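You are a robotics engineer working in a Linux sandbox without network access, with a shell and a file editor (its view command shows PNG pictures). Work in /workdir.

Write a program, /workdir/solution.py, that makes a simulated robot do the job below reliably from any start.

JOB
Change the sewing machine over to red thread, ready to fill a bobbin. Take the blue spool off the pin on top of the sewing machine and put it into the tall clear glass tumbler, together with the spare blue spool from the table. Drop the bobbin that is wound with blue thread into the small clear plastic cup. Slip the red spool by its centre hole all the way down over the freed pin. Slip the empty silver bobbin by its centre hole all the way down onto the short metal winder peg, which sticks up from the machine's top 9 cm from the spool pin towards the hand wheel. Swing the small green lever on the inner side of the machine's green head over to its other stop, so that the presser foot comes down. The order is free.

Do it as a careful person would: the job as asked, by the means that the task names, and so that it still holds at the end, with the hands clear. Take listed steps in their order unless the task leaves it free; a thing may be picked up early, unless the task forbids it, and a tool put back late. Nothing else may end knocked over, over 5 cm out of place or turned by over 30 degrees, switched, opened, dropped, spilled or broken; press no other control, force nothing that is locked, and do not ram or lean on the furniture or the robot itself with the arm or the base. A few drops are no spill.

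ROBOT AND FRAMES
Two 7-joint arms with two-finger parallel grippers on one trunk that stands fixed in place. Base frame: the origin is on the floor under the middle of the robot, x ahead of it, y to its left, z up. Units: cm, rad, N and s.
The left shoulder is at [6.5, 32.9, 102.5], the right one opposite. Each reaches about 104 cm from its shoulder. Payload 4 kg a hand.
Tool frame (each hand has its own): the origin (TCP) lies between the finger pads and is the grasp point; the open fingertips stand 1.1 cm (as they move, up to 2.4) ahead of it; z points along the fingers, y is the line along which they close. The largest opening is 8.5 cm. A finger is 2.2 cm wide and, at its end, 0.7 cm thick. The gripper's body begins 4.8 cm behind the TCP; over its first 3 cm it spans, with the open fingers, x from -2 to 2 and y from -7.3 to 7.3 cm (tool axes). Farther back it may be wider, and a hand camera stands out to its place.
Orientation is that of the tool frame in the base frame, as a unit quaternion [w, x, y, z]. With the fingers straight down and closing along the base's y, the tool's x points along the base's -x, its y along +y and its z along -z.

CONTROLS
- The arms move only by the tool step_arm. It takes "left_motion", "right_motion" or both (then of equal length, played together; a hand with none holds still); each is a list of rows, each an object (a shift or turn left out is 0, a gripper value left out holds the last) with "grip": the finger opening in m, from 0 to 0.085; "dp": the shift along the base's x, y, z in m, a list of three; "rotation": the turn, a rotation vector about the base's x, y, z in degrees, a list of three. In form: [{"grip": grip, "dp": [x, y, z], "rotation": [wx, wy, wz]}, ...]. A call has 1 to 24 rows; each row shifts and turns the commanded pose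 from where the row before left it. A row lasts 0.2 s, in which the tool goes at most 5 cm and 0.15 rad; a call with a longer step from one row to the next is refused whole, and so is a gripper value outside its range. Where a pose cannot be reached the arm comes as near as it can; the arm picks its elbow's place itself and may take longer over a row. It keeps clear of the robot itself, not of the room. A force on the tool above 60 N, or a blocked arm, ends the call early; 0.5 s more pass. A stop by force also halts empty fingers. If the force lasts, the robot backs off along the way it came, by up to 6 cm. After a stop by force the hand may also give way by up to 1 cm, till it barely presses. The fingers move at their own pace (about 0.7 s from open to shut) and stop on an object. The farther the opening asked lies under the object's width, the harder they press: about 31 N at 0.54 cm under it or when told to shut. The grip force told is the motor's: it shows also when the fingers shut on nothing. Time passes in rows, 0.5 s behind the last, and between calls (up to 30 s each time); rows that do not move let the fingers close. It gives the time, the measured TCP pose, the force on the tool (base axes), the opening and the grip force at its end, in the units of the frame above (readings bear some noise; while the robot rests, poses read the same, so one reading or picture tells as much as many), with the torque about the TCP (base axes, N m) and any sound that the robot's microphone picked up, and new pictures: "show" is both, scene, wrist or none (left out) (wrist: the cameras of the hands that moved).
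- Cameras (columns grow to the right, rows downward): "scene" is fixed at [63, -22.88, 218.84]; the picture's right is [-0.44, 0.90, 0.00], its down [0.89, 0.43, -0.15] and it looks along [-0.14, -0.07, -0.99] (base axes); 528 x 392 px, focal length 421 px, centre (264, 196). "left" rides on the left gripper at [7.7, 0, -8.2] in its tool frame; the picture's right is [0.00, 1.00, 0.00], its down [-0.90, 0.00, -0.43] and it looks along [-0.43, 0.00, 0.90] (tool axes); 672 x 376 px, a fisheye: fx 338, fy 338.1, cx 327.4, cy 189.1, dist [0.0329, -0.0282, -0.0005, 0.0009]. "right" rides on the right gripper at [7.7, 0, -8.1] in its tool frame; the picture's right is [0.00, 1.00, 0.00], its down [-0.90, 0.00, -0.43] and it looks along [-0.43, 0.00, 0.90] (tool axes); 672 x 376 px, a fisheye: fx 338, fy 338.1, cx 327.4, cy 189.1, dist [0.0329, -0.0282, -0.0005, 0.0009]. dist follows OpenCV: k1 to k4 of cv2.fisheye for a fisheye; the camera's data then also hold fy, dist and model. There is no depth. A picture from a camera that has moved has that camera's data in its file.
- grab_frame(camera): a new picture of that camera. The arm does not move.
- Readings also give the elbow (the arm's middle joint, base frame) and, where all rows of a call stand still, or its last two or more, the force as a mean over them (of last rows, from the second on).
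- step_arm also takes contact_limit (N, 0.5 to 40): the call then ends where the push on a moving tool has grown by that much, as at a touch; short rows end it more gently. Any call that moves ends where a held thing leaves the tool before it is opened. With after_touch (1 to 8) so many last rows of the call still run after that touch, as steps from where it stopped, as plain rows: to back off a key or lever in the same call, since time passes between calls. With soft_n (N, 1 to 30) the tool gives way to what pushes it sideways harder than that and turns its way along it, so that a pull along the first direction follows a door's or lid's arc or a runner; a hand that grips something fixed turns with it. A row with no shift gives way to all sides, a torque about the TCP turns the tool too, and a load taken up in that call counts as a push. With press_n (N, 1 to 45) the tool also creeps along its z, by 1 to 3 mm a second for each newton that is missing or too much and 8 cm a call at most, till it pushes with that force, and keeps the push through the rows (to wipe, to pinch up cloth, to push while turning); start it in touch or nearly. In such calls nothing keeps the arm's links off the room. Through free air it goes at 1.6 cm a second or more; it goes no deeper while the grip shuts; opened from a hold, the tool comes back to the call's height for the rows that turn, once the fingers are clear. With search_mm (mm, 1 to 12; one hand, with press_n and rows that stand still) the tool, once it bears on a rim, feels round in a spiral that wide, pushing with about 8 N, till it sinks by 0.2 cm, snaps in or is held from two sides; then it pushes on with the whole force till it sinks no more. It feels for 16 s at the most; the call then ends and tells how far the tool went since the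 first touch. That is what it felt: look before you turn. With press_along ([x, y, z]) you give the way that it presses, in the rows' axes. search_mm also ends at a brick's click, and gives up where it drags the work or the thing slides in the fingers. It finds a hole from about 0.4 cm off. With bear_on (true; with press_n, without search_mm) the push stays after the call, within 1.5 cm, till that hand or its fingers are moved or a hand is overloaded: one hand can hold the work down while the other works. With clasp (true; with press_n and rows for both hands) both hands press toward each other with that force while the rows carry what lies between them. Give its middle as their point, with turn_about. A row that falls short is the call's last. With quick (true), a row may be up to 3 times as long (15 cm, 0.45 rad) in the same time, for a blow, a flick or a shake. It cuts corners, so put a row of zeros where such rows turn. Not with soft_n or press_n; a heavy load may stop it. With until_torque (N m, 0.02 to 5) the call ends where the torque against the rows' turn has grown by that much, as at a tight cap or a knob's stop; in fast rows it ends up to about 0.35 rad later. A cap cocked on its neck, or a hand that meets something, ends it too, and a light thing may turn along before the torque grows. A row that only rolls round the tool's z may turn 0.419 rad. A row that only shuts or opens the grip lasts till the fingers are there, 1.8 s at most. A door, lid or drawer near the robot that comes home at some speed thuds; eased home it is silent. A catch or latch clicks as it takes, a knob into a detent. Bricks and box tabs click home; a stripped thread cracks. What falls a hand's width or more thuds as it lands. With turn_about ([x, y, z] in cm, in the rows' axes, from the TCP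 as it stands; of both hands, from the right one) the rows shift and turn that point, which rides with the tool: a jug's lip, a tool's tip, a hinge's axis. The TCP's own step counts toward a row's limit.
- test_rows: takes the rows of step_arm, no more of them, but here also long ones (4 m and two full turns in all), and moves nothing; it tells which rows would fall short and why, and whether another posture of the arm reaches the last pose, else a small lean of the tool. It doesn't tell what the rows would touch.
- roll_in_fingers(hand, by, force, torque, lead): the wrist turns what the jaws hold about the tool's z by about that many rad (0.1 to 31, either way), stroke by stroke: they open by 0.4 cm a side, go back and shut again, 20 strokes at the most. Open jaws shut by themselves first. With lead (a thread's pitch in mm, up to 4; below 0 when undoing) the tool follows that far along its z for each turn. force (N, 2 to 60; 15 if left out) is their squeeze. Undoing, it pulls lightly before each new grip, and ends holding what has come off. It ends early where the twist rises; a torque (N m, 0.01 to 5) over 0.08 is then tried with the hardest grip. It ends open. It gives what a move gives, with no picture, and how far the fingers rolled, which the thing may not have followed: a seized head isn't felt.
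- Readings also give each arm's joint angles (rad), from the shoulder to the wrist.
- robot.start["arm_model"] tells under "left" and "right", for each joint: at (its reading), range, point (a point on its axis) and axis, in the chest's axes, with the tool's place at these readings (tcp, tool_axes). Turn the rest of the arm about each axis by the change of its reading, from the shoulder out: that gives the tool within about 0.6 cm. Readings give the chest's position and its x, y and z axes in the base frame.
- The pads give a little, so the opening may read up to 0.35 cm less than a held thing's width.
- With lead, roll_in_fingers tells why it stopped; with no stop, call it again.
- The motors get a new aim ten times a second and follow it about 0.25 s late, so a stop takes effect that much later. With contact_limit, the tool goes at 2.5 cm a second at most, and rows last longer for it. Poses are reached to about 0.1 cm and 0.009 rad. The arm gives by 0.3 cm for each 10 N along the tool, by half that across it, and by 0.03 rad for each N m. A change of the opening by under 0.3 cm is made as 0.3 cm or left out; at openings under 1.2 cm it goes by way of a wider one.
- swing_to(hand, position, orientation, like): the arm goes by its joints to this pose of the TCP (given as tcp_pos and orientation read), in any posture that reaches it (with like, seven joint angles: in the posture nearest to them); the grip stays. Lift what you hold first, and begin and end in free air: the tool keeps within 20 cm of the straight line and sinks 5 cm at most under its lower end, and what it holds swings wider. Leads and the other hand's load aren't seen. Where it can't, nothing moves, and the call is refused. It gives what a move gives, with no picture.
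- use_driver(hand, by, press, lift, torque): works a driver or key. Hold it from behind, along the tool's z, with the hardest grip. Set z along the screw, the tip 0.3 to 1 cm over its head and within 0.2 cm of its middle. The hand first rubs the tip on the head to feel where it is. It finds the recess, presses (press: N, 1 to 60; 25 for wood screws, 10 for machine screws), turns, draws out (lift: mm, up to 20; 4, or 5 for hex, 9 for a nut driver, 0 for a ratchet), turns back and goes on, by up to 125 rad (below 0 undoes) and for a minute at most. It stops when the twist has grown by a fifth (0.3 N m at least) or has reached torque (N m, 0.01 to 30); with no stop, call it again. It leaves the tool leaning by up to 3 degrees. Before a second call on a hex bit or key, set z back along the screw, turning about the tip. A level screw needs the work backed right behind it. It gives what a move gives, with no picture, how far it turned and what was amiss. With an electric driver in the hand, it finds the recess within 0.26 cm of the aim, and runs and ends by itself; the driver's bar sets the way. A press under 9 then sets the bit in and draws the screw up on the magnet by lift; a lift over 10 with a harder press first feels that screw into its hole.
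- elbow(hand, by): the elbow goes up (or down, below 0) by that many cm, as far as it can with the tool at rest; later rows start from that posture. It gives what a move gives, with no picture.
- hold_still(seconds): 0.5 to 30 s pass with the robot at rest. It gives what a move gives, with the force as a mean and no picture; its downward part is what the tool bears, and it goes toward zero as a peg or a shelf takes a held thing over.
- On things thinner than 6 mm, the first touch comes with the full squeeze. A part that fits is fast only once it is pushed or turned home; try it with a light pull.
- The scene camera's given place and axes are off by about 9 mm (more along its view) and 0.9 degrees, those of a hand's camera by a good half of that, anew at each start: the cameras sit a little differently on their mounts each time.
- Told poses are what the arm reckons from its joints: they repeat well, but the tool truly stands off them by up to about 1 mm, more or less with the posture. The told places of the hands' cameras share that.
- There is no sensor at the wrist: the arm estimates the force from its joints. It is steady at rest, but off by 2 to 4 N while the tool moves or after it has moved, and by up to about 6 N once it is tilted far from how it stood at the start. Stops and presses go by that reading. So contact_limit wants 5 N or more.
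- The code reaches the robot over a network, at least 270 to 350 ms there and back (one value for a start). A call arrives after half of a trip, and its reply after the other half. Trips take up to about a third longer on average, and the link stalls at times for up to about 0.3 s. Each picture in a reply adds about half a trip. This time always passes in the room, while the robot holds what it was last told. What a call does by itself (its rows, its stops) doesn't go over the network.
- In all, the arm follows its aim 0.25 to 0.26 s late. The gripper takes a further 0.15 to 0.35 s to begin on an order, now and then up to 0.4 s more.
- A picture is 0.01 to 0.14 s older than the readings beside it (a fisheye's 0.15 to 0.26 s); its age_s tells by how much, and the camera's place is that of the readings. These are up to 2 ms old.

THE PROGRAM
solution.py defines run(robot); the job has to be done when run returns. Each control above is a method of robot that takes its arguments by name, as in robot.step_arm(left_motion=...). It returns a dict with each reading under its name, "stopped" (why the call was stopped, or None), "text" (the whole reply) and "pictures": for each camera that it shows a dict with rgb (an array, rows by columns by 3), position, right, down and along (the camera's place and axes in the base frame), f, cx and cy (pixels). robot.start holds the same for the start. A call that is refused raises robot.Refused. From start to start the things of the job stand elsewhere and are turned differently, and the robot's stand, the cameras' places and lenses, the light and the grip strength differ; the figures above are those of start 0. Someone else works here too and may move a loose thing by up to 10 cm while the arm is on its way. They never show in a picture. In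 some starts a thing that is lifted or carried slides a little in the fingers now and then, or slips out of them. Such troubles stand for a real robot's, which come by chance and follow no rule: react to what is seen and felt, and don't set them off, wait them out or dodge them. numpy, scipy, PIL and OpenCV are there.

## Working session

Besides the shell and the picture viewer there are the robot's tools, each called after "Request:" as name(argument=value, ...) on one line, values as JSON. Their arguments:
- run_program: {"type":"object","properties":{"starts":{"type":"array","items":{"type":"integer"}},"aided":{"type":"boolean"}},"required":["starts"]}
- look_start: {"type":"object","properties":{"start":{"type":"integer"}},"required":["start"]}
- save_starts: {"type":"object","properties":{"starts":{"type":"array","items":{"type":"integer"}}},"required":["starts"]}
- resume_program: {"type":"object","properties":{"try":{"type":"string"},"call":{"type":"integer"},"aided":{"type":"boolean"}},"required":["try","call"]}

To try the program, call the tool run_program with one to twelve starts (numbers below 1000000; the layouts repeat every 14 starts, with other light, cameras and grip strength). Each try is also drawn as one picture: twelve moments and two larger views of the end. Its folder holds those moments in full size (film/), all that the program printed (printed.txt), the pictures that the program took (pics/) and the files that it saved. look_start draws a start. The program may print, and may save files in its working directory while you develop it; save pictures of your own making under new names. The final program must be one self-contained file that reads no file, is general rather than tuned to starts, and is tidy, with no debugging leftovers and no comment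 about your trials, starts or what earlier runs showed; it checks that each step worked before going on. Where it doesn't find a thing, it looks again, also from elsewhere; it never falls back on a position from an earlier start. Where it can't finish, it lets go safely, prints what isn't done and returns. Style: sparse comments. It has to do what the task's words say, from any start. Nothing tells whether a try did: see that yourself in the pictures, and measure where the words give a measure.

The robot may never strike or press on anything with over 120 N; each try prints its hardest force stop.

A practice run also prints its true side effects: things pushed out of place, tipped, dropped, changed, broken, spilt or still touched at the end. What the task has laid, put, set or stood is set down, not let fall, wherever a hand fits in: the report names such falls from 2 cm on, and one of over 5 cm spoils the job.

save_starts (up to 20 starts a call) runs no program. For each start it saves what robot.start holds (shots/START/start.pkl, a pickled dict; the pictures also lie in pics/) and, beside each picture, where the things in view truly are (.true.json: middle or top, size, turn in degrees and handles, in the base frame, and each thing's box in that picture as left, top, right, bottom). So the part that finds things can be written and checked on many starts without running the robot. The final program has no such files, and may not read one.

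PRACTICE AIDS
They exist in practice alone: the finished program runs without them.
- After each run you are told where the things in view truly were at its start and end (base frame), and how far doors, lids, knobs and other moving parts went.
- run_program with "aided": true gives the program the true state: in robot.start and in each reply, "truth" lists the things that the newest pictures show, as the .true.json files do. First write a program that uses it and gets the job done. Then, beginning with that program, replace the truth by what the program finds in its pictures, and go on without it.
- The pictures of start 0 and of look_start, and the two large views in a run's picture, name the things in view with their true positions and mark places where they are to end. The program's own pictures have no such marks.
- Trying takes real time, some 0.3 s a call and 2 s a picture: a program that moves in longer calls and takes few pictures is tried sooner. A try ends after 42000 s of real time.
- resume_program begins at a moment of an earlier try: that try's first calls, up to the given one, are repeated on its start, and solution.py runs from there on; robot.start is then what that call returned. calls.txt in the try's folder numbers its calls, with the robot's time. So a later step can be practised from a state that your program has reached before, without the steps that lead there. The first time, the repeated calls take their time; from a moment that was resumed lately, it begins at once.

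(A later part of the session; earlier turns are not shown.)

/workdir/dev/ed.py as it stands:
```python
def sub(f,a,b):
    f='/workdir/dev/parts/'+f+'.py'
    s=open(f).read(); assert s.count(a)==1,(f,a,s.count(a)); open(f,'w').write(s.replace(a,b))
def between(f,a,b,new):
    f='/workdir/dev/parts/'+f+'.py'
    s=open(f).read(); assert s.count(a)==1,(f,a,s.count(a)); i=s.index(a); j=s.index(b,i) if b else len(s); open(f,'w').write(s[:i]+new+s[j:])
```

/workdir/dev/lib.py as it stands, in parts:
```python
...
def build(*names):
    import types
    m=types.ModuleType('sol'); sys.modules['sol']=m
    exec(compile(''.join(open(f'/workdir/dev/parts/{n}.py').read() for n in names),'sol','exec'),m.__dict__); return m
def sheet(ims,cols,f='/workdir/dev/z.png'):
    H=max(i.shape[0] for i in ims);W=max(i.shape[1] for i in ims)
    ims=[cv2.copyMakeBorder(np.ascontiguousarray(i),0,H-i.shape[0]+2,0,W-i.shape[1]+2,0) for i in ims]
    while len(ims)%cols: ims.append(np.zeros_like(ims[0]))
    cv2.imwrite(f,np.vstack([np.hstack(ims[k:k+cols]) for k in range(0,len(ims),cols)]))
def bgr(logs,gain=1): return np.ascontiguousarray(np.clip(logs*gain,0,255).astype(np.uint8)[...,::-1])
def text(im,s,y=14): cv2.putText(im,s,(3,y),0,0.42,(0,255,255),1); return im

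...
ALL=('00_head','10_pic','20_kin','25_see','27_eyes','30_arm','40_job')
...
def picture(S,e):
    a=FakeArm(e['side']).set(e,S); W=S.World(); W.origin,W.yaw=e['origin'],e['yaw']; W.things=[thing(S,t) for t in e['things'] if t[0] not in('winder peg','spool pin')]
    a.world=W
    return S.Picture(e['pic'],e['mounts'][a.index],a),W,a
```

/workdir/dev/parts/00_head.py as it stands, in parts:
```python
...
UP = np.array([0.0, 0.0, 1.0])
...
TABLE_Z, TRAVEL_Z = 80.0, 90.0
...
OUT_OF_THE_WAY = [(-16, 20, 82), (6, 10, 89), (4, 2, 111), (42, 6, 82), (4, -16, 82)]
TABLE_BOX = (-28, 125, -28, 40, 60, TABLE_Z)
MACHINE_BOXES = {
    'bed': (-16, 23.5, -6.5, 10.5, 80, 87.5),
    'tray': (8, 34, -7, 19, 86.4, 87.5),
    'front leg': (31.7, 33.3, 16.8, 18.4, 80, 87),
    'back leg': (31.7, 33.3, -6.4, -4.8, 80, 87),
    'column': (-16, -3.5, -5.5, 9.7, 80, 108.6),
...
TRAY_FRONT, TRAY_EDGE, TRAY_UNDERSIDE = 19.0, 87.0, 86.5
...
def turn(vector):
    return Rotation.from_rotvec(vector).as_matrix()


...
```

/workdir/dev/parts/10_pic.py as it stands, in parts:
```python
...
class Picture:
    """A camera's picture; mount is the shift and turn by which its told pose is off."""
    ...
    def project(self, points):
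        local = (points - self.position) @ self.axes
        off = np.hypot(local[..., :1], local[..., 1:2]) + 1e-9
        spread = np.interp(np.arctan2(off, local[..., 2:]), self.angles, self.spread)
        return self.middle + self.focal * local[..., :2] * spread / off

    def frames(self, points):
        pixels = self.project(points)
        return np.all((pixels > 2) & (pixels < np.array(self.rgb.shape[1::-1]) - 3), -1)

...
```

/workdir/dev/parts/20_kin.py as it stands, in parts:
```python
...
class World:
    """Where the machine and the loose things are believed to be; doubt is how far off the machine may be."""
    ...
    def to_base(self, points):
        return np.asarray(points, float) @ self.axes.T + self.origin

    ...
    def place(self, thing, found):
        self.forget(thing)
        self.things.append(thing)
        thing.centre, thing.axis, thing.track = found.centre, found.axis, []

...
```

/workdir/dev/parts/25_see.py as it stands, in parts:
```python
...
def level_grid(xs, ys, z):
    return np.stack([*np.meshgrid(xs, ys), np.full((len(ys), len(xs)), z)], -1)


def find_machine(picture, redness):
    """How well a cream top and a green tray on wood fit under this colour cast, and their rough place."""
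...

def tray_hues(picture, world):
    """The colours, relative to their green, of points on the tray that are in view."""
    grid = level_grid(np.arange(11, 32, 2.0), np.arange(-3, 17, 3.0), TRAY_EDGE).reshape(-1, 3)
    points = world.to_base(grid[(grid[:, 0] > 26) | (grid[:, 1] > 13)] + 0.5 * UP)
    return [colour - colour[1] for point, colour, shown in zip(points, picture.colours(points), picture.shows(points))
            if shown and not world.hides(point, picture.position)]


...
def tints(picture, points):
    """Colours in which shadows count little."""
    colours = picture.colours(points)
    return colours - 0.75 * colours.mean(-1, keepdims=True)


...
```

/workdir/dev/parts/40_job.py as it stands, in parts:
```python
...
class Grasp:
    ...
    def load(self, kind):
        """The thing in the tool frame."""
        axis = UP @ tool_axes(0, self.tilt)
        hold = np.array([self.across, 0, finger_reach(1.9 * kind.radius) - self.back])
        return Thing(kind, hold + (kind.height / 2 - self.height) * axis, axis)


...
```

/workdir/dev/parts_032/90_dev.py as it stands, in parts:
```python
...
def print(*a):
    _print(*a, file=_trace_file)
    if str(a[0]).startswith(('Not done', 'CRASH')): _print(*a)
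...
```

View /workdir/dev/z.png

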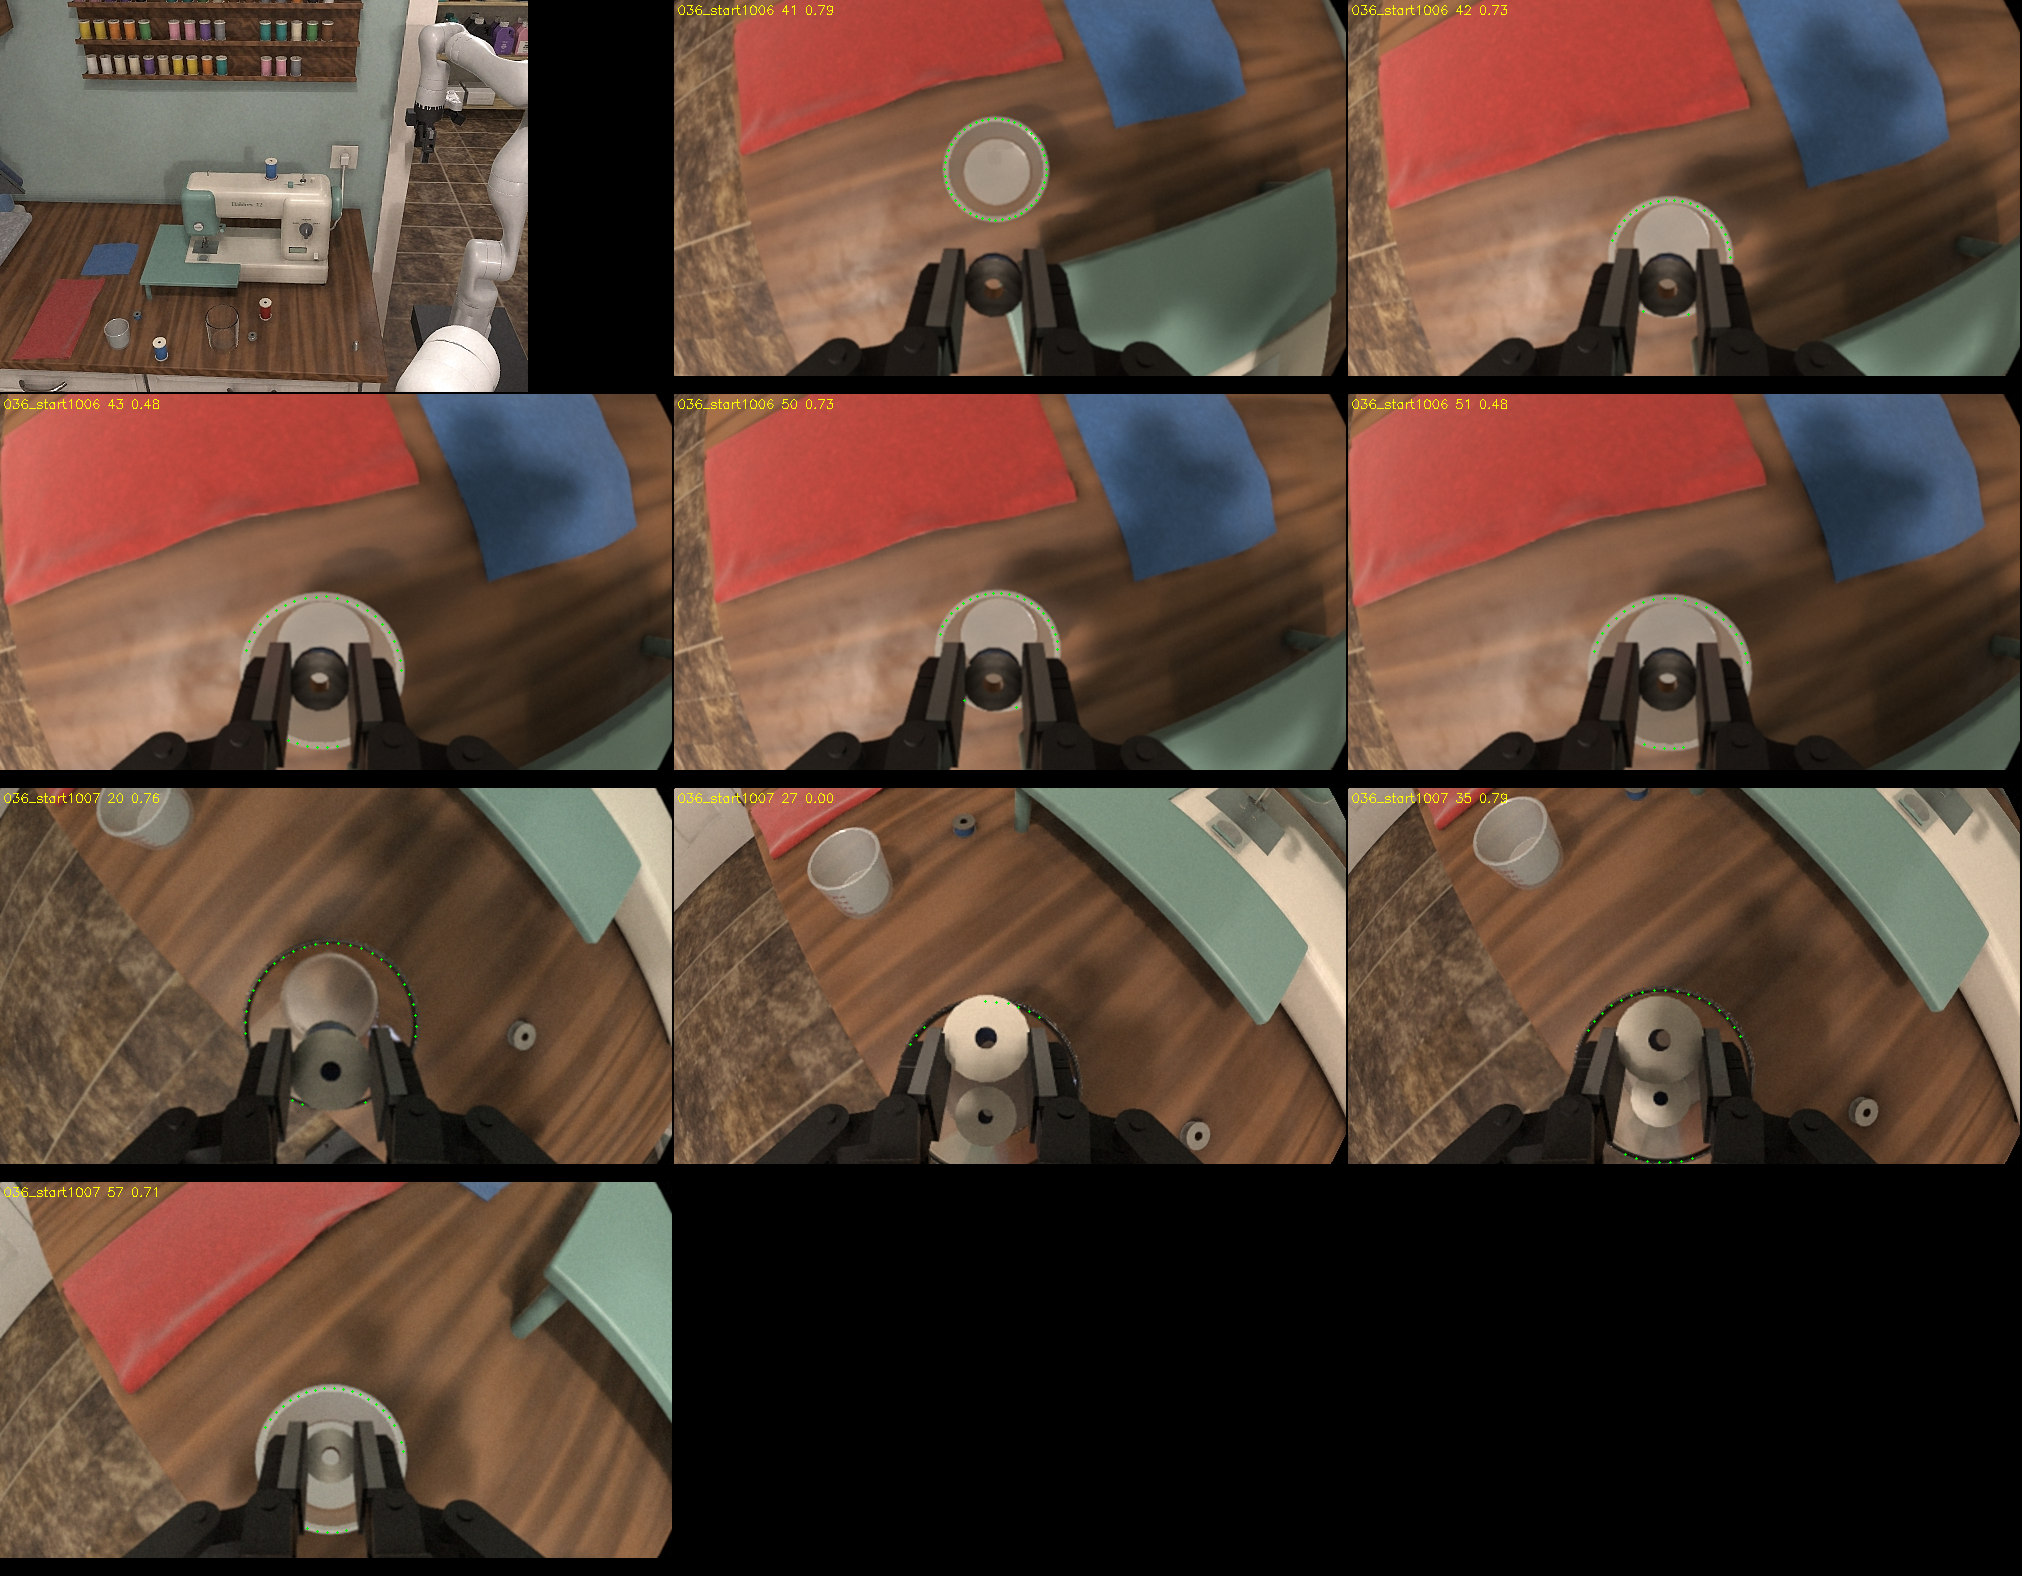

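Request:
save_starts(starts=[200,201,202,203,204,205,206,207,208,209,210,211,212,213,214,215,216,217,218,1003])

```text
shots/200: start.pkl, pics/000_scene.true.json, pics/000_right.true.json, pics/000_left.true.json
shots/201: start.pkl, pics/000_scene.true.json, pics/000_right.true.json, pics/000_left.true.json
shots/202: start.pkl, pics/000_scene.true.json, pics/000_right.true.json, pics/000_left.true.json
shots/203: start.pkl, pics/000_scene.true.json, pics/000_right.true.json, pics/000_left.true.json
shots/204: start.pkl, pics/000_scene.true.json, pics/000_right.true.json, pics/000_left.true.json
shots/205: start.pkl, pics/000_scene.true.json, pics/000_right.true.json, pics/000_left.true.json
shots/206: start.pkl, pics/000_scene.true.json, pics/000_right.true.json, pics/000_left.true.json
shots/207: start.pkl, pics/000_scene.true.json, pics/000_right.true.json, pics/000_left.true.json
shots/208: start.pkl, pics/000_scene.true.json, pics/000_right.true.json, pics/000_left.true.json
shots/209: start.pkl, pics/000_scene.true.json, pics/000_right.true.json, pics/000_left.true.json
shots/210: start.pkl, pics/000_scene.true.json, pics/000_right.true.json, pics/000_left.true.json
shots/211: start.pkl, pics/000_scene.true.json, pics/000_right.true.json, pics/000_left.true.json
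shots/212: start.pkl, pics/000_scene.true.json, pics/000_right.true.json, pics/000_left.true.json
shots/213: start.pkl, pics/000_scene.true.json, pics/000_right.true.json, pics/000_left.true.json
shots/214: start.pkl, pics/000_scene.true.json, pics/000_right.true.json, pics/000_left.true.json
shots/215: start.pkl, pics/000_scene.true.json, pics/000_right.true.json, pics/000_left.true.json
shots/216: start.pkl, pics/000_scene.true.json, pics/000_right.true.json, pics/000_left.true.json
shots/217: start.pkl, pics/000_scene.true.json, pics/000_right.true.json, pics/000_left.true.json
shots/218: start.pkl, pics/000_scene.true.json, pics/000_right.true.json, pics/000_left.true.json
shots/1003: start.pkl, pics/000_scene.true.json, pics/000_right.true.json, pics/000_left.true.json
```

Request:
save_starts(starts=[220,221,222,223,224,225,226,227,228,229,230,231,232,233,234,235,236,237,238,239])

```text
shots/220: start.pkl, pics/000_scene.true.json, pics/000_right.true.json, pics/000_left.true.json
shots/221: start.pkl, pics/000_scene.true.json, pics/000_right.true.json, pics/000_left.true.json
shots/222: start.pkl, pics/000_scene.true.json, pics/000_right.true.json, pics/000_left.true.json
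shots/223: start.pkl, pics/000_scene.true.json, pics/000_right.true.json, pics/000_left.true.json
shots/224: start.pkl, pics/000_scene.true.json, pics/000_right.true.json, pics/000_left.true.json
shots/225: start.pkl, pics/000_scene.true.json, pics/000_right.true.json, pics/000_left.true.json
shots/226: start.pkl, pics/000_scene.true.json, pics/000_right.true.json, pics/000_left.true.json
shots/227: start.pkl, pics/000_scene.true.json, pics/000_right.true.json, pics/000_left.true.json
shots/228: start.pkl, pics/000_scene.true.json, pics/000_right.true.json, pics/000_left.true.json
shots/229: start.pkl, pics/000_scene.true.json, pics/000_right.true.json, pics/000_left.true.json
shots/230: start.pkl, pics/000_scene.true.json, pics/000_right.true.json, pics/000_left.true.json
shots/231: start.pkl, pics/000_scene.true.json, pics/000_right.true.json, pics/000_left.true.json
shots/232: start.pkl, pics/000_scene.true.json, pics/000_right.true.json, pics/000_left.true.json
shots/233: start.pkl, pics/000_scene.true.json, pics/000_right.true.json, pics/000_left.true.json
shots/234: start.pkl, pics/000_scene.true.json, pics/000_right.true.json, pics/000_left.true.json
shots/235: start.pkl, pics/000_scene.true.json, pics/000_right.true.json, pics/000_left.true.json
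shots/236: start.pkl, pics/000_scene.true.json, pics/000_right.true.json, pics/000_left.true.json
shots/237: start.pkl, pics/000_scene.true.json, pics/000_right.true.json, pics/000_left.true.json
shots/238: start.pkl, pics/000_scene.true.json, pics/000_right.true.json, pics/000_left.true.json
shots/239: start.pkl, pics/000_scene.true.json, pics/000_right.true.json, pics/000_left.true.json
```

Request:
save_starts(starts=[240,241,242,243,244,245,246,247,248,249,250,251,252,253,254,255,256,257,258,259])

```text
shots/240: start.pkl, pics/000_scene.true.json, pics/000_right.true.json, pics/000_left.true.json
shots/241: start.pkl, pics/000_scene.true.json, pics/000_right.true.json, pics/000_left.true.json
shots/242: start.pkl, pics/000_scene.true.json, pics/000_right.true.json, pics/000_left.true.json
shots/243: start.pkl, pics/000_scene.true.json, pics/000_right.true.json, pics/000_left.true.json
shots/244: start.pkl, pics/000_scene.true.json, pics/000_right.true.json, pics/000_left.true.json
shots/245: start.pkl, pics/000_scene.true.json, pics/000_right.true.json, pics/000_left.true.json
shots/246: start.pkl, pics/000_scene.true.json, pics/000_right.true.json, pics/000_left.true.json
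shots/247: start.pkl, pics/000_scene.true.json, pics/000_right.true.json, pics/000_left.true.json
shots/248: start.pkl, pics/000_scene.true.json, pics/000_right.true.json, pics/000_left.true.json
shots/249: start.pkl, pics/000_scene.true.json, pics/000_right.true.json, pics/000_left.true.json
shots/250: start.pkl, pics/000_scene.true.json, pics/000_right.true.json, pics/000_left.true.json
shots/251: start.pkl, pics/000_scene.true.json, pics/000_right.true.json, pics/000_left.true.json
shots/252: start.pkl, pics/000_scene.true.json, pics/000_right.true.json, pics/000_left.true.json
shots/253: start.pkl, pics/000_scene.true.json, pics/000_right.true.json, pics/000_left.true.json
shots/254: start.pkl, pics/000_scene.true.json, pics/000_right.true.json, pics/000_left.true.json
shots/255: start.pkl, pics/000_scene.true.json, pics/000_right.true.json, pics/000_left.true.json
shots/256: start.pkl, pics/000_scene.true.json, pics/000_right.true.json, pics/000_left.true.json
shots/257: start.pkl, pics/000_scene.true.json, pics/000_right.true.json, pics/000_left.true.json
shots/258: start.pkl, pics/000_scene.true.json, pics/000_right.true.json, pics/000_left.true.json
shots/259: start.pkl, pics/000_scene.true.json, pics/000_right.true.json, pics/000_left.true.json
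```

Request:
save_starts(starts=[260,261,262,263,264,265,266,267,268,269,270,271,272,273,274,275,276,277,278,279])

```text
shots/260: start.pkl, pics/000_scene.true.json, pics/000_right.true.json, pics/000_left.true.json
shots/261: start.pkl, pics/000_scene.true.json, pics/000_right.true.json, pics/000_left.true.json
shots/262: start.pkl, pics/000_scene.true.json, pics/000_right.true.json, pics/000_left.true.json
shots/263: start.pkl, pics/000_scene.true.json, pics/000_right.true.json, pics/000_left.true.json
shots/264: start.pkl, pics/000_scene.true.json, pics/000_right.true.json, pics/000_left.true.json
shots/265: start.pkl, pics/000_scene.true.json, pics/000_right.true.json, pics/000_left.true.json
shots/266: start.pkl, pics/000_scene.true.json, pics/000_right.true.json, pics/000_left.true.json
shots/267: start.pkl, pics/000_scene.true.json, pics/000_right.true.json, pics/000_left.true.json
shots/268: start.pkl, pics/000_scene.true.json, pics/000_right.true.json, pics/000_left.true.json
shots/269: start.pkl, pics/000_scene.true.json, pics/000_right.true.json, pics/000_left.true.json
shots/270: start.pkl, pics/000_scene.true.json, pics/000_right.true.json, pics/000_left.true.json
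shots/271: start.pkl, pics/000_scene.true.json, pics/000_right.true.json, pics/000_left.true.json
shots/272: start.pkl, pics/000_scene.true.json, pics/000_right.true.json, pics/000_left.true.json
shots/273: start.pkl, pics/000_scene.true.json, pics/000_right.true.json, pics/000_left.true.json
shots/274: start.pkl, pics/000_scene.true.json, pics/000_right.true.json, pics/000_left.true.json
shots/275: start.pkl, pics/000_scene.true.json, pics/000_right.true.json, pics/000_left.true.json
shots/276: start.pkl, pics/000_scene.true.json, pics/000_right.true.json, pics/000_left.true.json
shots/277: start.pkl, pics/000_scene.true.json, pics/000_right.true.json, pics/000_left.true.json
shots/278: start.pkl, pics/000_scene.true.json, pics/000_right.true.json, pics/000_left.true.json
shots/279: start.pkl, pics/000_scene.true.json, pics/000_right.true.json, pics/000_left.true.json
```

Request:
save_starts(starts=[280,281,282,283,284,285,286,287,288,289,290,291,292,293,294,295,296,297,298,299])

```text
shots/280: start.pkl, pics/000_scene.true.json, pics/000_right.true.json, pics/000_left.true.json
shots/281: start.pkl, pics/000_scene.true.json, pics/000_right.true.json, pics/000_left.true.json
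shots/282: start.pkl, pics/000_scene.true.json, pics/000_right.true.json, pics/000_left.true.json
shots/283: start.pkl, pics/000_scene.true.json, pics/000_right.true.json, pics/000_left.true.json
shots/284: start.pkl, pics/000_scene.true.json, pics/000_right.true.json, pics/000_left.true.json
shots/285: start.pkl, pics/000_scene.true.json, pics/000_right.true.json, pics/000_left.true.json
shots/286: start.pkl, pics/000_scene.true.json, pics/000_right.true.json, pics/000_left.true.json
shots/287: start.pkl, pics/000_scene.true.json, pics/000_right.true.json, pics/000_left.true.json
shots/288: start.pkl, pics/000_scene.true.json, pics/000_right.true.json, pics/000_left.true.json
shots/289: start.pkl, pics/000_scene.true.json, pics/000_right.true.json, pics/000_left.true.json
shots/290: start.pkl, pics/000_scene.true.json, pics/000_right.true.json, pics/000_left.true.json
shots/291: start.pkl, pics/000_scene.true.json, pics/000_right.true.json, pics/000_left.true.json
shots/292: start.pkl, pics/000_scene.true.json, pics/000_right.true.json, pics/000_left.true.json
shots/293: start.pkl, pics/000_scene.true.json, pics/000_right.true.json, pics/000_left.true.json
shots/294: start.pkl, pics/000_scene.true.json, pics/000_right.true.json, pics/000_left.true.json
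shots/295: start.pkl, pics/000_scene.true.json, pics/000_right.true.json, pics/000_left.true.json
shots/296: start.pkl, pics/000_scene.true.json, pics/000_right.true.json, pics/000_left.true.json
shots/297: start.pkl, pics/000_scene.true.json, pics/000_right.true.json, pics/000_left.true.json
shots/298: start.pkl, pics/000_scene.true.json, pics/000_right.true.json, pics/000_left.true.json
shots/299: start.pkl, pics/000_scene.true.json, pics/000_right.true.json, pics/000_left.true.json
```

Request:
save_starts(starts=[300,301,302,303,304,305,306,307,308,309,310,311,312,313,314,315,316,317,318,319])

```text
shots/300: start.pkl, pics/000_scene.true.json, pics/000_right.true.json, pics/000_left.true.json
shots/301: start.pkl, pics/000_scene.true.json, pics/000_right.true.json, pics/000_left.true.json
shots/302: start.pkl, pics/000_scene.true.json, pics/000_right.true.json, pics/000_left.true.json
shots/303: start.pkl, pics/000_scene.true.json, pics/000_right.true.json, pics/000_left.true.json
shots/304: start.pkl, pics/000_scene.true.json, pics/000_right.true.json, pics/000_left.true.json
shots/305: start.pkl, pics/000_scene.true.json, pics/000_right.true.json, pics/000_left.true.json
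shots/306: start.pkl, pics/000_scene.true.json, pics/000_right.true.json, pics/000_left.true.json
shots/307: start.pkl, pics/000_scene.true.json, pics/000_right.true.json, pics/000_left.true.json
shots/308: start.pkl, pics/000_scene.true.json, pics/000_right.true.json, pics/000_left.true.json
shots/309: start.pkl, pics/000_scene.true.json, pics/000_right.true.json, pics/000_left.true.json
shots/310: start.pkl, pics/000_scene.true.json, pics/000_right.true.json, pics/000_left.true.json
shots/311: start.pkl, pics/000_scene.true.json, pics/000_right.true.json, pics/000_left.true.json
shots/312: start.pkl, pics/000_scene.true.json, pics/000_right.true.json, pics/000_left.true.json
shots/313: start.pkl, pics/000_scene.true.json, pics/000_right.true.json, pics/000_left.true.json
shots/314: start.pkl, pics/000_scene.true.json, pics/000_right.true.json, pics/000_left.true.json
shots/315: start.pkl, pics/000_scene.true.json, pics/000_right.true.json, pics/000_left.true.json
shots/316: start.pkl, pics/000_scene.true.json, pics/000_right.true.json, pics/000_left.true.json
shots/317: start.pkl, pics/000_scene.true.json, pics/000_right.true.json, pics/000_left.true.json
shots/318: start.pkl, pics/000_scene.true.json, pics/000_right.true.json, pics/000_left.true.json
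shots/319: start.pkl, pics/000_scene.true.json, pics/000_right.true.json, pics/000_left.true.json
```

```bash
cd /workdir/dev; ls ../shots | wc -l; ls ../shots/200 ../shots/200/pics; python3 -c "
import json
d=json.load(open('../shots/200/pics/000_scene.true.json'))
print(type(d), [ (t['name']) for t in (d if isinstance(d,list) else d['things'])])"
```

```text
200
../shots/200:
pics
start.pkl

../shots/200/pics:
000_left.json
000_left.png
000_left.true.json
000_right.json
000_right.png
000_right.true.json
000_scene.json
000_scene.png
000_scene.true.json
<class 'dict'> ['thread spool', 'tumbler', 'thread spool', 'bobbin', 'dosing cup', 'thread spool', 'spool pin', 'bobbin', 'bobbin winder', 'presser foot lever', 'sewing machine hand wheel', 'sewing machine plug', 'bobbin winder spindle', 'bobbin winder slider', 'sewing machine speed dial', 'sewing machine cord']
```

```bash
cd /workdir/dev; cat > g1.py <<'E'
from lib import *
import json,os
from multiprocessing import Pool
cv2.setNumThreads(1)
S=build(*ALL)
def scenes():
    out={}
    for n in sorted(map(int,os.listdir('../shots'))):
        st=pickle.load(open(f'../shots/{n}/start.pkl','rb')); T=json.load(open(f'../shots/{n}/pics/000_scene.true.json'))['things']
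        pin=[t for t in T if t['name']=='spool pin']
        out[n]=(st['pictures']['scene'],pin and (np.array(pin[0]['top'])*[1,1,0],np.radians(pin[0]['yaw']+180)))
    lay={n%14:t for n,(p,t) in out.items() if t}
    return {n:(p,lay[n%14]) for n,(p,t) in out.items()}
D=scenes()
def one(n):
    pic,(o,y)=D[n]; P=S.Picture(pic)
    s,oo,yy=max((S.find_machine(P,c) for c in (-0.07,0,0.07)),key=lambda f:f[0])
    return n,s,np.linalg.norm(oo-o),(np.degrees(yy-y)+180)%360-180
if __name__=='__main__':
    R=np.array(Pool(2).map(one,list(D)))
    print('pos pct',np.percentile(R[:,2],[50,90,97,100]),'yaw',np.percentile(abs(R[:,3]),[50,90,97,100]),'score',np.percentile(R[:,1],[0,3,50]))
    bad=R[np.argsort(-(R[:,2]+abs(R[:,3])/2))][:12]; print(bad)
    sheet([text(bgr(D[int(n)][0]['rgb']),f'{n:.0f}') for n in bad[:,0]],4)
E
time python3 g1.py
```

```text
pos pct [1.97 3.61 4.16 9.22] yaw [ 3.  3.  9. 21.] score [0.27 0.54 0.68]
[[1003.      0.61    9.22  -21.  ]
 [ 269.      0.66    5.1   -12.  ]
 [ 265.      0.69    4.19  -12.  ]
 [ 232.      0.62    3.61  -12.  ]
 [   5.      0.55    1.62  -15.  ]
 [  33.      0.62    4.36   -6.  ]
 [ 202.      0.58    5.83   -3.  ]
 [ 229.      0.63    3.61   -6.  ]
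 [ 106.      0.61    5.     -3.  ]
 [ 134.      0.6     2.     -9.  ]
 [  13.      0.71    4.16   -3.  ]
 [  31.      0.74    4.12   -3.  ]]
real	6m10.079s
user	11m47.794s
sys	0m3.027s
```

View /workdir/dev/z.png

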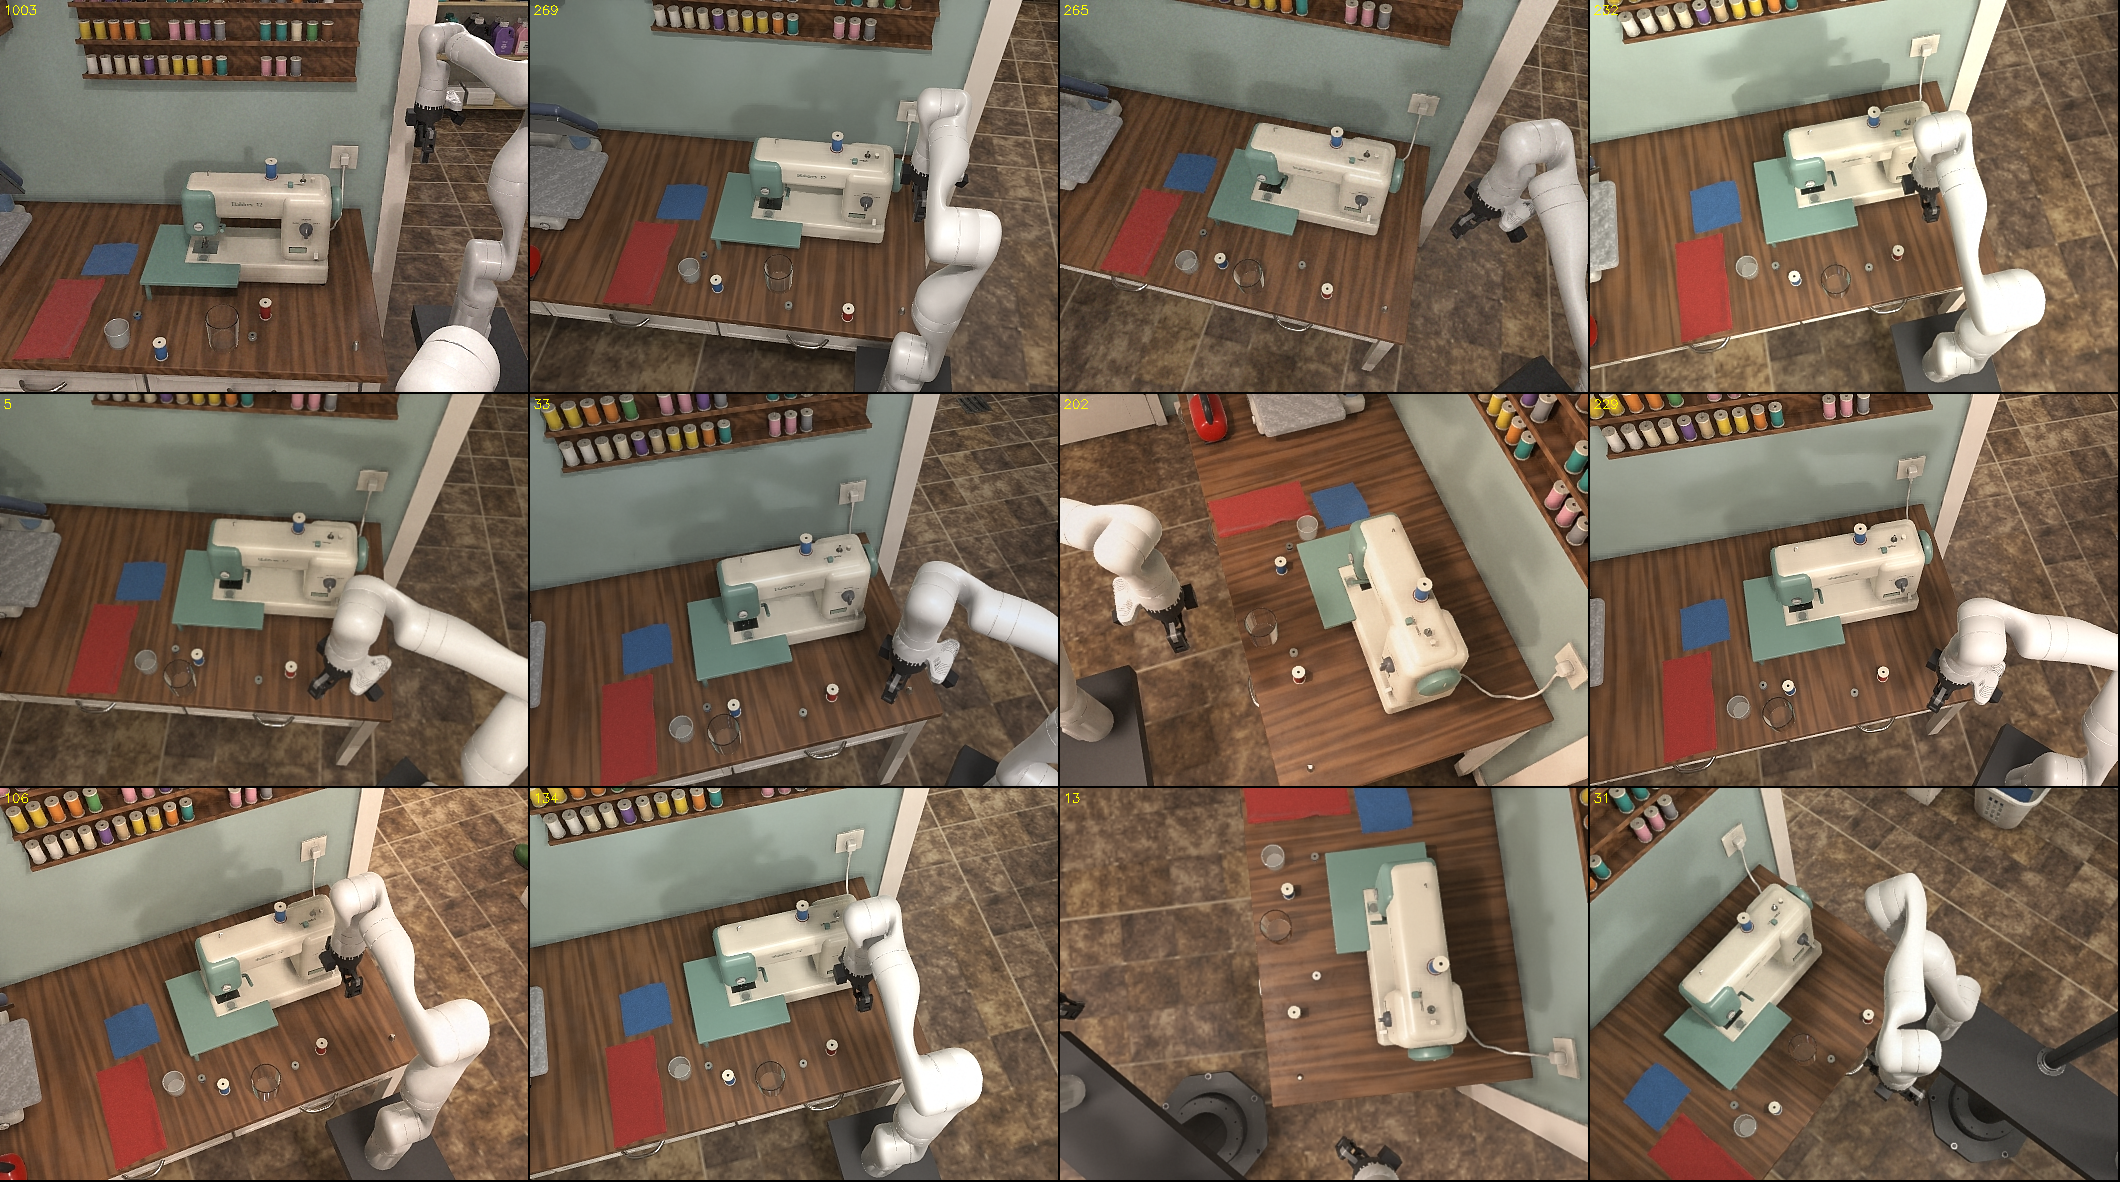

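```bash
cd /workdir/dev; python3 - <<'E'
from ed import *
sub('25_see','''def tray_hues(picture, world):''','''def first_hits(eye, rays, boxes):
    """Which of the boxes each ray meets first, or -1."""
    lengths = (np.reshape(boxes, (-1, 3, 2, 1)) - eye[:, None, None]) / rays.T[:, None]
    enter, leave = lengths.min(2).max(1), lengths.max(2).min(1)
    return np.where((enter < leave).any(0), np.where(enter < leave, enter, np.inf).argmin(0), -1)


def fit_machine(picture, origin, yaw):
    """The place nearby at which table, wall, tray and body split the picture into the most even colours."""
    boxes = [TABLE_BOX, WALL_BOX, *(MACHINE_BOXES[name] for name in ('tray', 'bed', 'column', 'arm', 'head'))]
    points = origin + level_grid(np.arange(-45, 75, 1.1), np.arange(-55, 45, 1.1), TRAY_EDGE) @ turn(-yaw * UP)
    points += np.random.default_rng(0).uniform(-0.5, 0.5, points.shape)
    points = points[picture.frames(points)]
    rays, colours = points - picture.position, tints(picture, points)

    def unevenness(place):
        axes = turn(place[2] * UP)
        parts = np.minimum(first_hits((picture.position - place * [1, 1, 0]) @ axes, rays @ axes, boxes), 3)
        groups = (colours[parts == part] for part in np.unique(parts))
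        return sum(np.minimum(np.linalg.norm(group - np.median(group, 0), axis=1), 0.25).sum() for group in groups)
    best = np.r_[origin[:2], yaw]
    for step in (4, 4, 4, 2, 2, 1, 1, 0.5):
        best = min(best + step * np.array(list(product((0, -1, 1), repeat=3))) * [1, 1, 0.03], key=unevenness)
    return best * [1, 1, 0], best[2]


def tray_hues(picture, world):''')
sub('00_head',"TABLE_BOX = (-28, 125, -28, 40, 60, TABLE_Z)","TABLE_BOX, WALL_BOX = (-28, 125, -28, 40, 60, TABLE_Z), (-28, 200, -28, -27, 0, 300)")
E
cat > g2.py <<'E'
from g1 import *
def two(n):
    pic,(o,y)=D[n]; P=S.Picture(pic); rng=np.random.default_rng(n)
    a=rng.choice([-1,1])*np.radians(rng.uniform(12,26)); c=o+S.turn(y*S.UP)@[25,8,0]
    o0=c+S.turn(a*S.UP)@(o-c)+np.r_[rng.normal(size=2)*2,0]
    t=time.process_time(); oo,yy=S.fit_machine(P,o0,y+a)
    return n,time.process_time()-t,np.linalg.norm(oo-o),(np.degrees(yy-y)+180)%360-180,*((oo-o)@S.turn(y*S.UP))[:2]
if __name__=='__main__':
    R=np.array(Pool(2).map(two,list(D)))
    print('pos pct',np.percentile(R[:,2],[50,90,97,100]),'yaw',np.percentile(abs(R[:,3]),[50,90,97,100]),'mean',R.mean(0))
    print(R[np.argsort(-(R[:,2]+abs(R[:,3])/2))][:8])
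E
time python3 g2.py
```

```text
pos pct [ 1.85  3.68  5.67 16.6 ] yaw [ 1.11  2.82 10.99 26.1 ] mean [186.94   0.31   2.4   -0.51  -0.54  -0.43]
[[  20.      0.2    16.3    25.33    0.45  -16.3 ]
 [ 230.      0.2    14.85   26.1     1.88  -14.73]
 [ 306.      0.2    16.6    17.07   -0.35  -16.6 ]
 [  28.      0.21   15.93   16.65   -2.93  -15.66]
 [ 238.      0.2    15.12   16.22   -0.53  -15.11]
 [ 245.      0.2    16.39   13.4     2.12  -16.25]
 [ 259.      0.21    4.41  -10.92    0.19    4.4 ]
 [1003.      0.35    4.76   -5.28   -0.58    4.72]]
real	0m34.166s
user	1m3.470s
sys	0m0.560s
```

```bash
cd /workdir/dev; python3 - <<'E'
from ed import *
sub('25_see',"for step in (4, 4, 4, 2, 2, 1, 1, 0.5):","for step in 9 * 0.82 ** np.arange(16):")
E
python3 g2.py; sed -i 's/boxes), 3)$/boxes), 4)/; s/for name in (.tray., .bed., .column., .arm., .head.))/for name in ('"'tray', 'head', 'bed', 'column', 'arm'"'))/' parts/25_see.py; grep -n "'tray', 'head'\|boxes), 4" parts/25_see.py; python3 g2.py
```

```text
pos pct [ 1.81  3.41  4.84 17.42] yaw [ 1.1   2.78  5.29 24.84] mean [186.94   0.61   2.31  -0.56  -0.54  -0.38]
[[ 119.      0.59   17.42   24.84   -6.59  -16.12]
 [ 238.      0.42   15.93   16.51   -0.31  -15.93]
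 [ 245.      0.39   16.74   13.3     2.4   -16.56]
 [ 133.      0.44   16.89   12.46   -0.24  -16.88]
 [ 132.      0.44   14.96   16.22   -1.4   -14.89]
 [1003.      0.79    4.6    -5.27   -0.61    4.56]
 [  31.      0.56    5.26   -2.51   -1.52   -5.04]
 [ 242.      0.48    4.69   -2.78   -0.8    -4.62]]
48:    boxes = [TABLE_BOX, WALL_BOX, *(MACHINE_BOXES[name] for name in ('tray', 'head', 'bed', 'column', 'arm'))]
56:        parts = np.minimum(first_hits((picture.position - place * [1, 1, 0]) @ axes, rays @ axes, boxes), 4)
pos pct [ 1.8   3.24  5.53 16.4 ] yaw [ 1.16  2.78  5.8  26.58] mean [186.94   0.66   2.29  -0.5   -0.26  -0.37]
[[ 119.      0.66   15.75   26.58   -3.96  -15.24]
 [ 244.      0.46   15.56   23.47   -4.41  -14.92]
 [ 245.      0.42   16.12   14.42    2.7   -15.89]
 [ 238.      0.4    15.2    15.78   -0.77  -15.18]
 [ 132.      0.47   14.96   15.66   -1.4   -14.89]
 [ 133.      0.48   16.4    12.55    1.66  -16.32]
 [1003.      0.81    5.03   -5.59   -0.33    5.02]
 [  31.      0.6     5.24   -2.84   -1.4    -5.05]]
```

```bash
cd /workdir/dev; cat > g3.py <<'E'
from g1 import *
ims=[]
for n in (1003,31):
  pic,(o,y)=D[n]; P=S.Picture(pic); print(P.position)
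  oo,yy=S.fit_machine(P,o,y); print(oo-o,np.degrees(yy-y))
  for (a,b) in ((o,y),(oo,yy)):
    im=bgr(P.rgb); W=S.World(); W.origin,W.yaw=a,b
    for box in [S.TABLE_BOX]+[S.MACHINE_BOXES[k] for k in ('tray','arm')]:
        c=np.array([[box[0],box[2]],[box[1],box[2]],[box[1],box[3]],[box[0],box[3]]]); c=np.c_[c,[box[5]]*4]
        cv2.polylines(im,[P.project(W.to_base(c)).astype(np.int32)],True,(0,255,255),1)
    ims.append(im)
sheet(ims,2)
E
python3 g3.py
```

```text
[ 53.11  64.61 183.38]
[0.   4.43 0.  ] -2.2762547169132668
[ 58.1  -30.71 221.9 ]
[-1.56 -3.54  0.  ] -5.067926289491118
```

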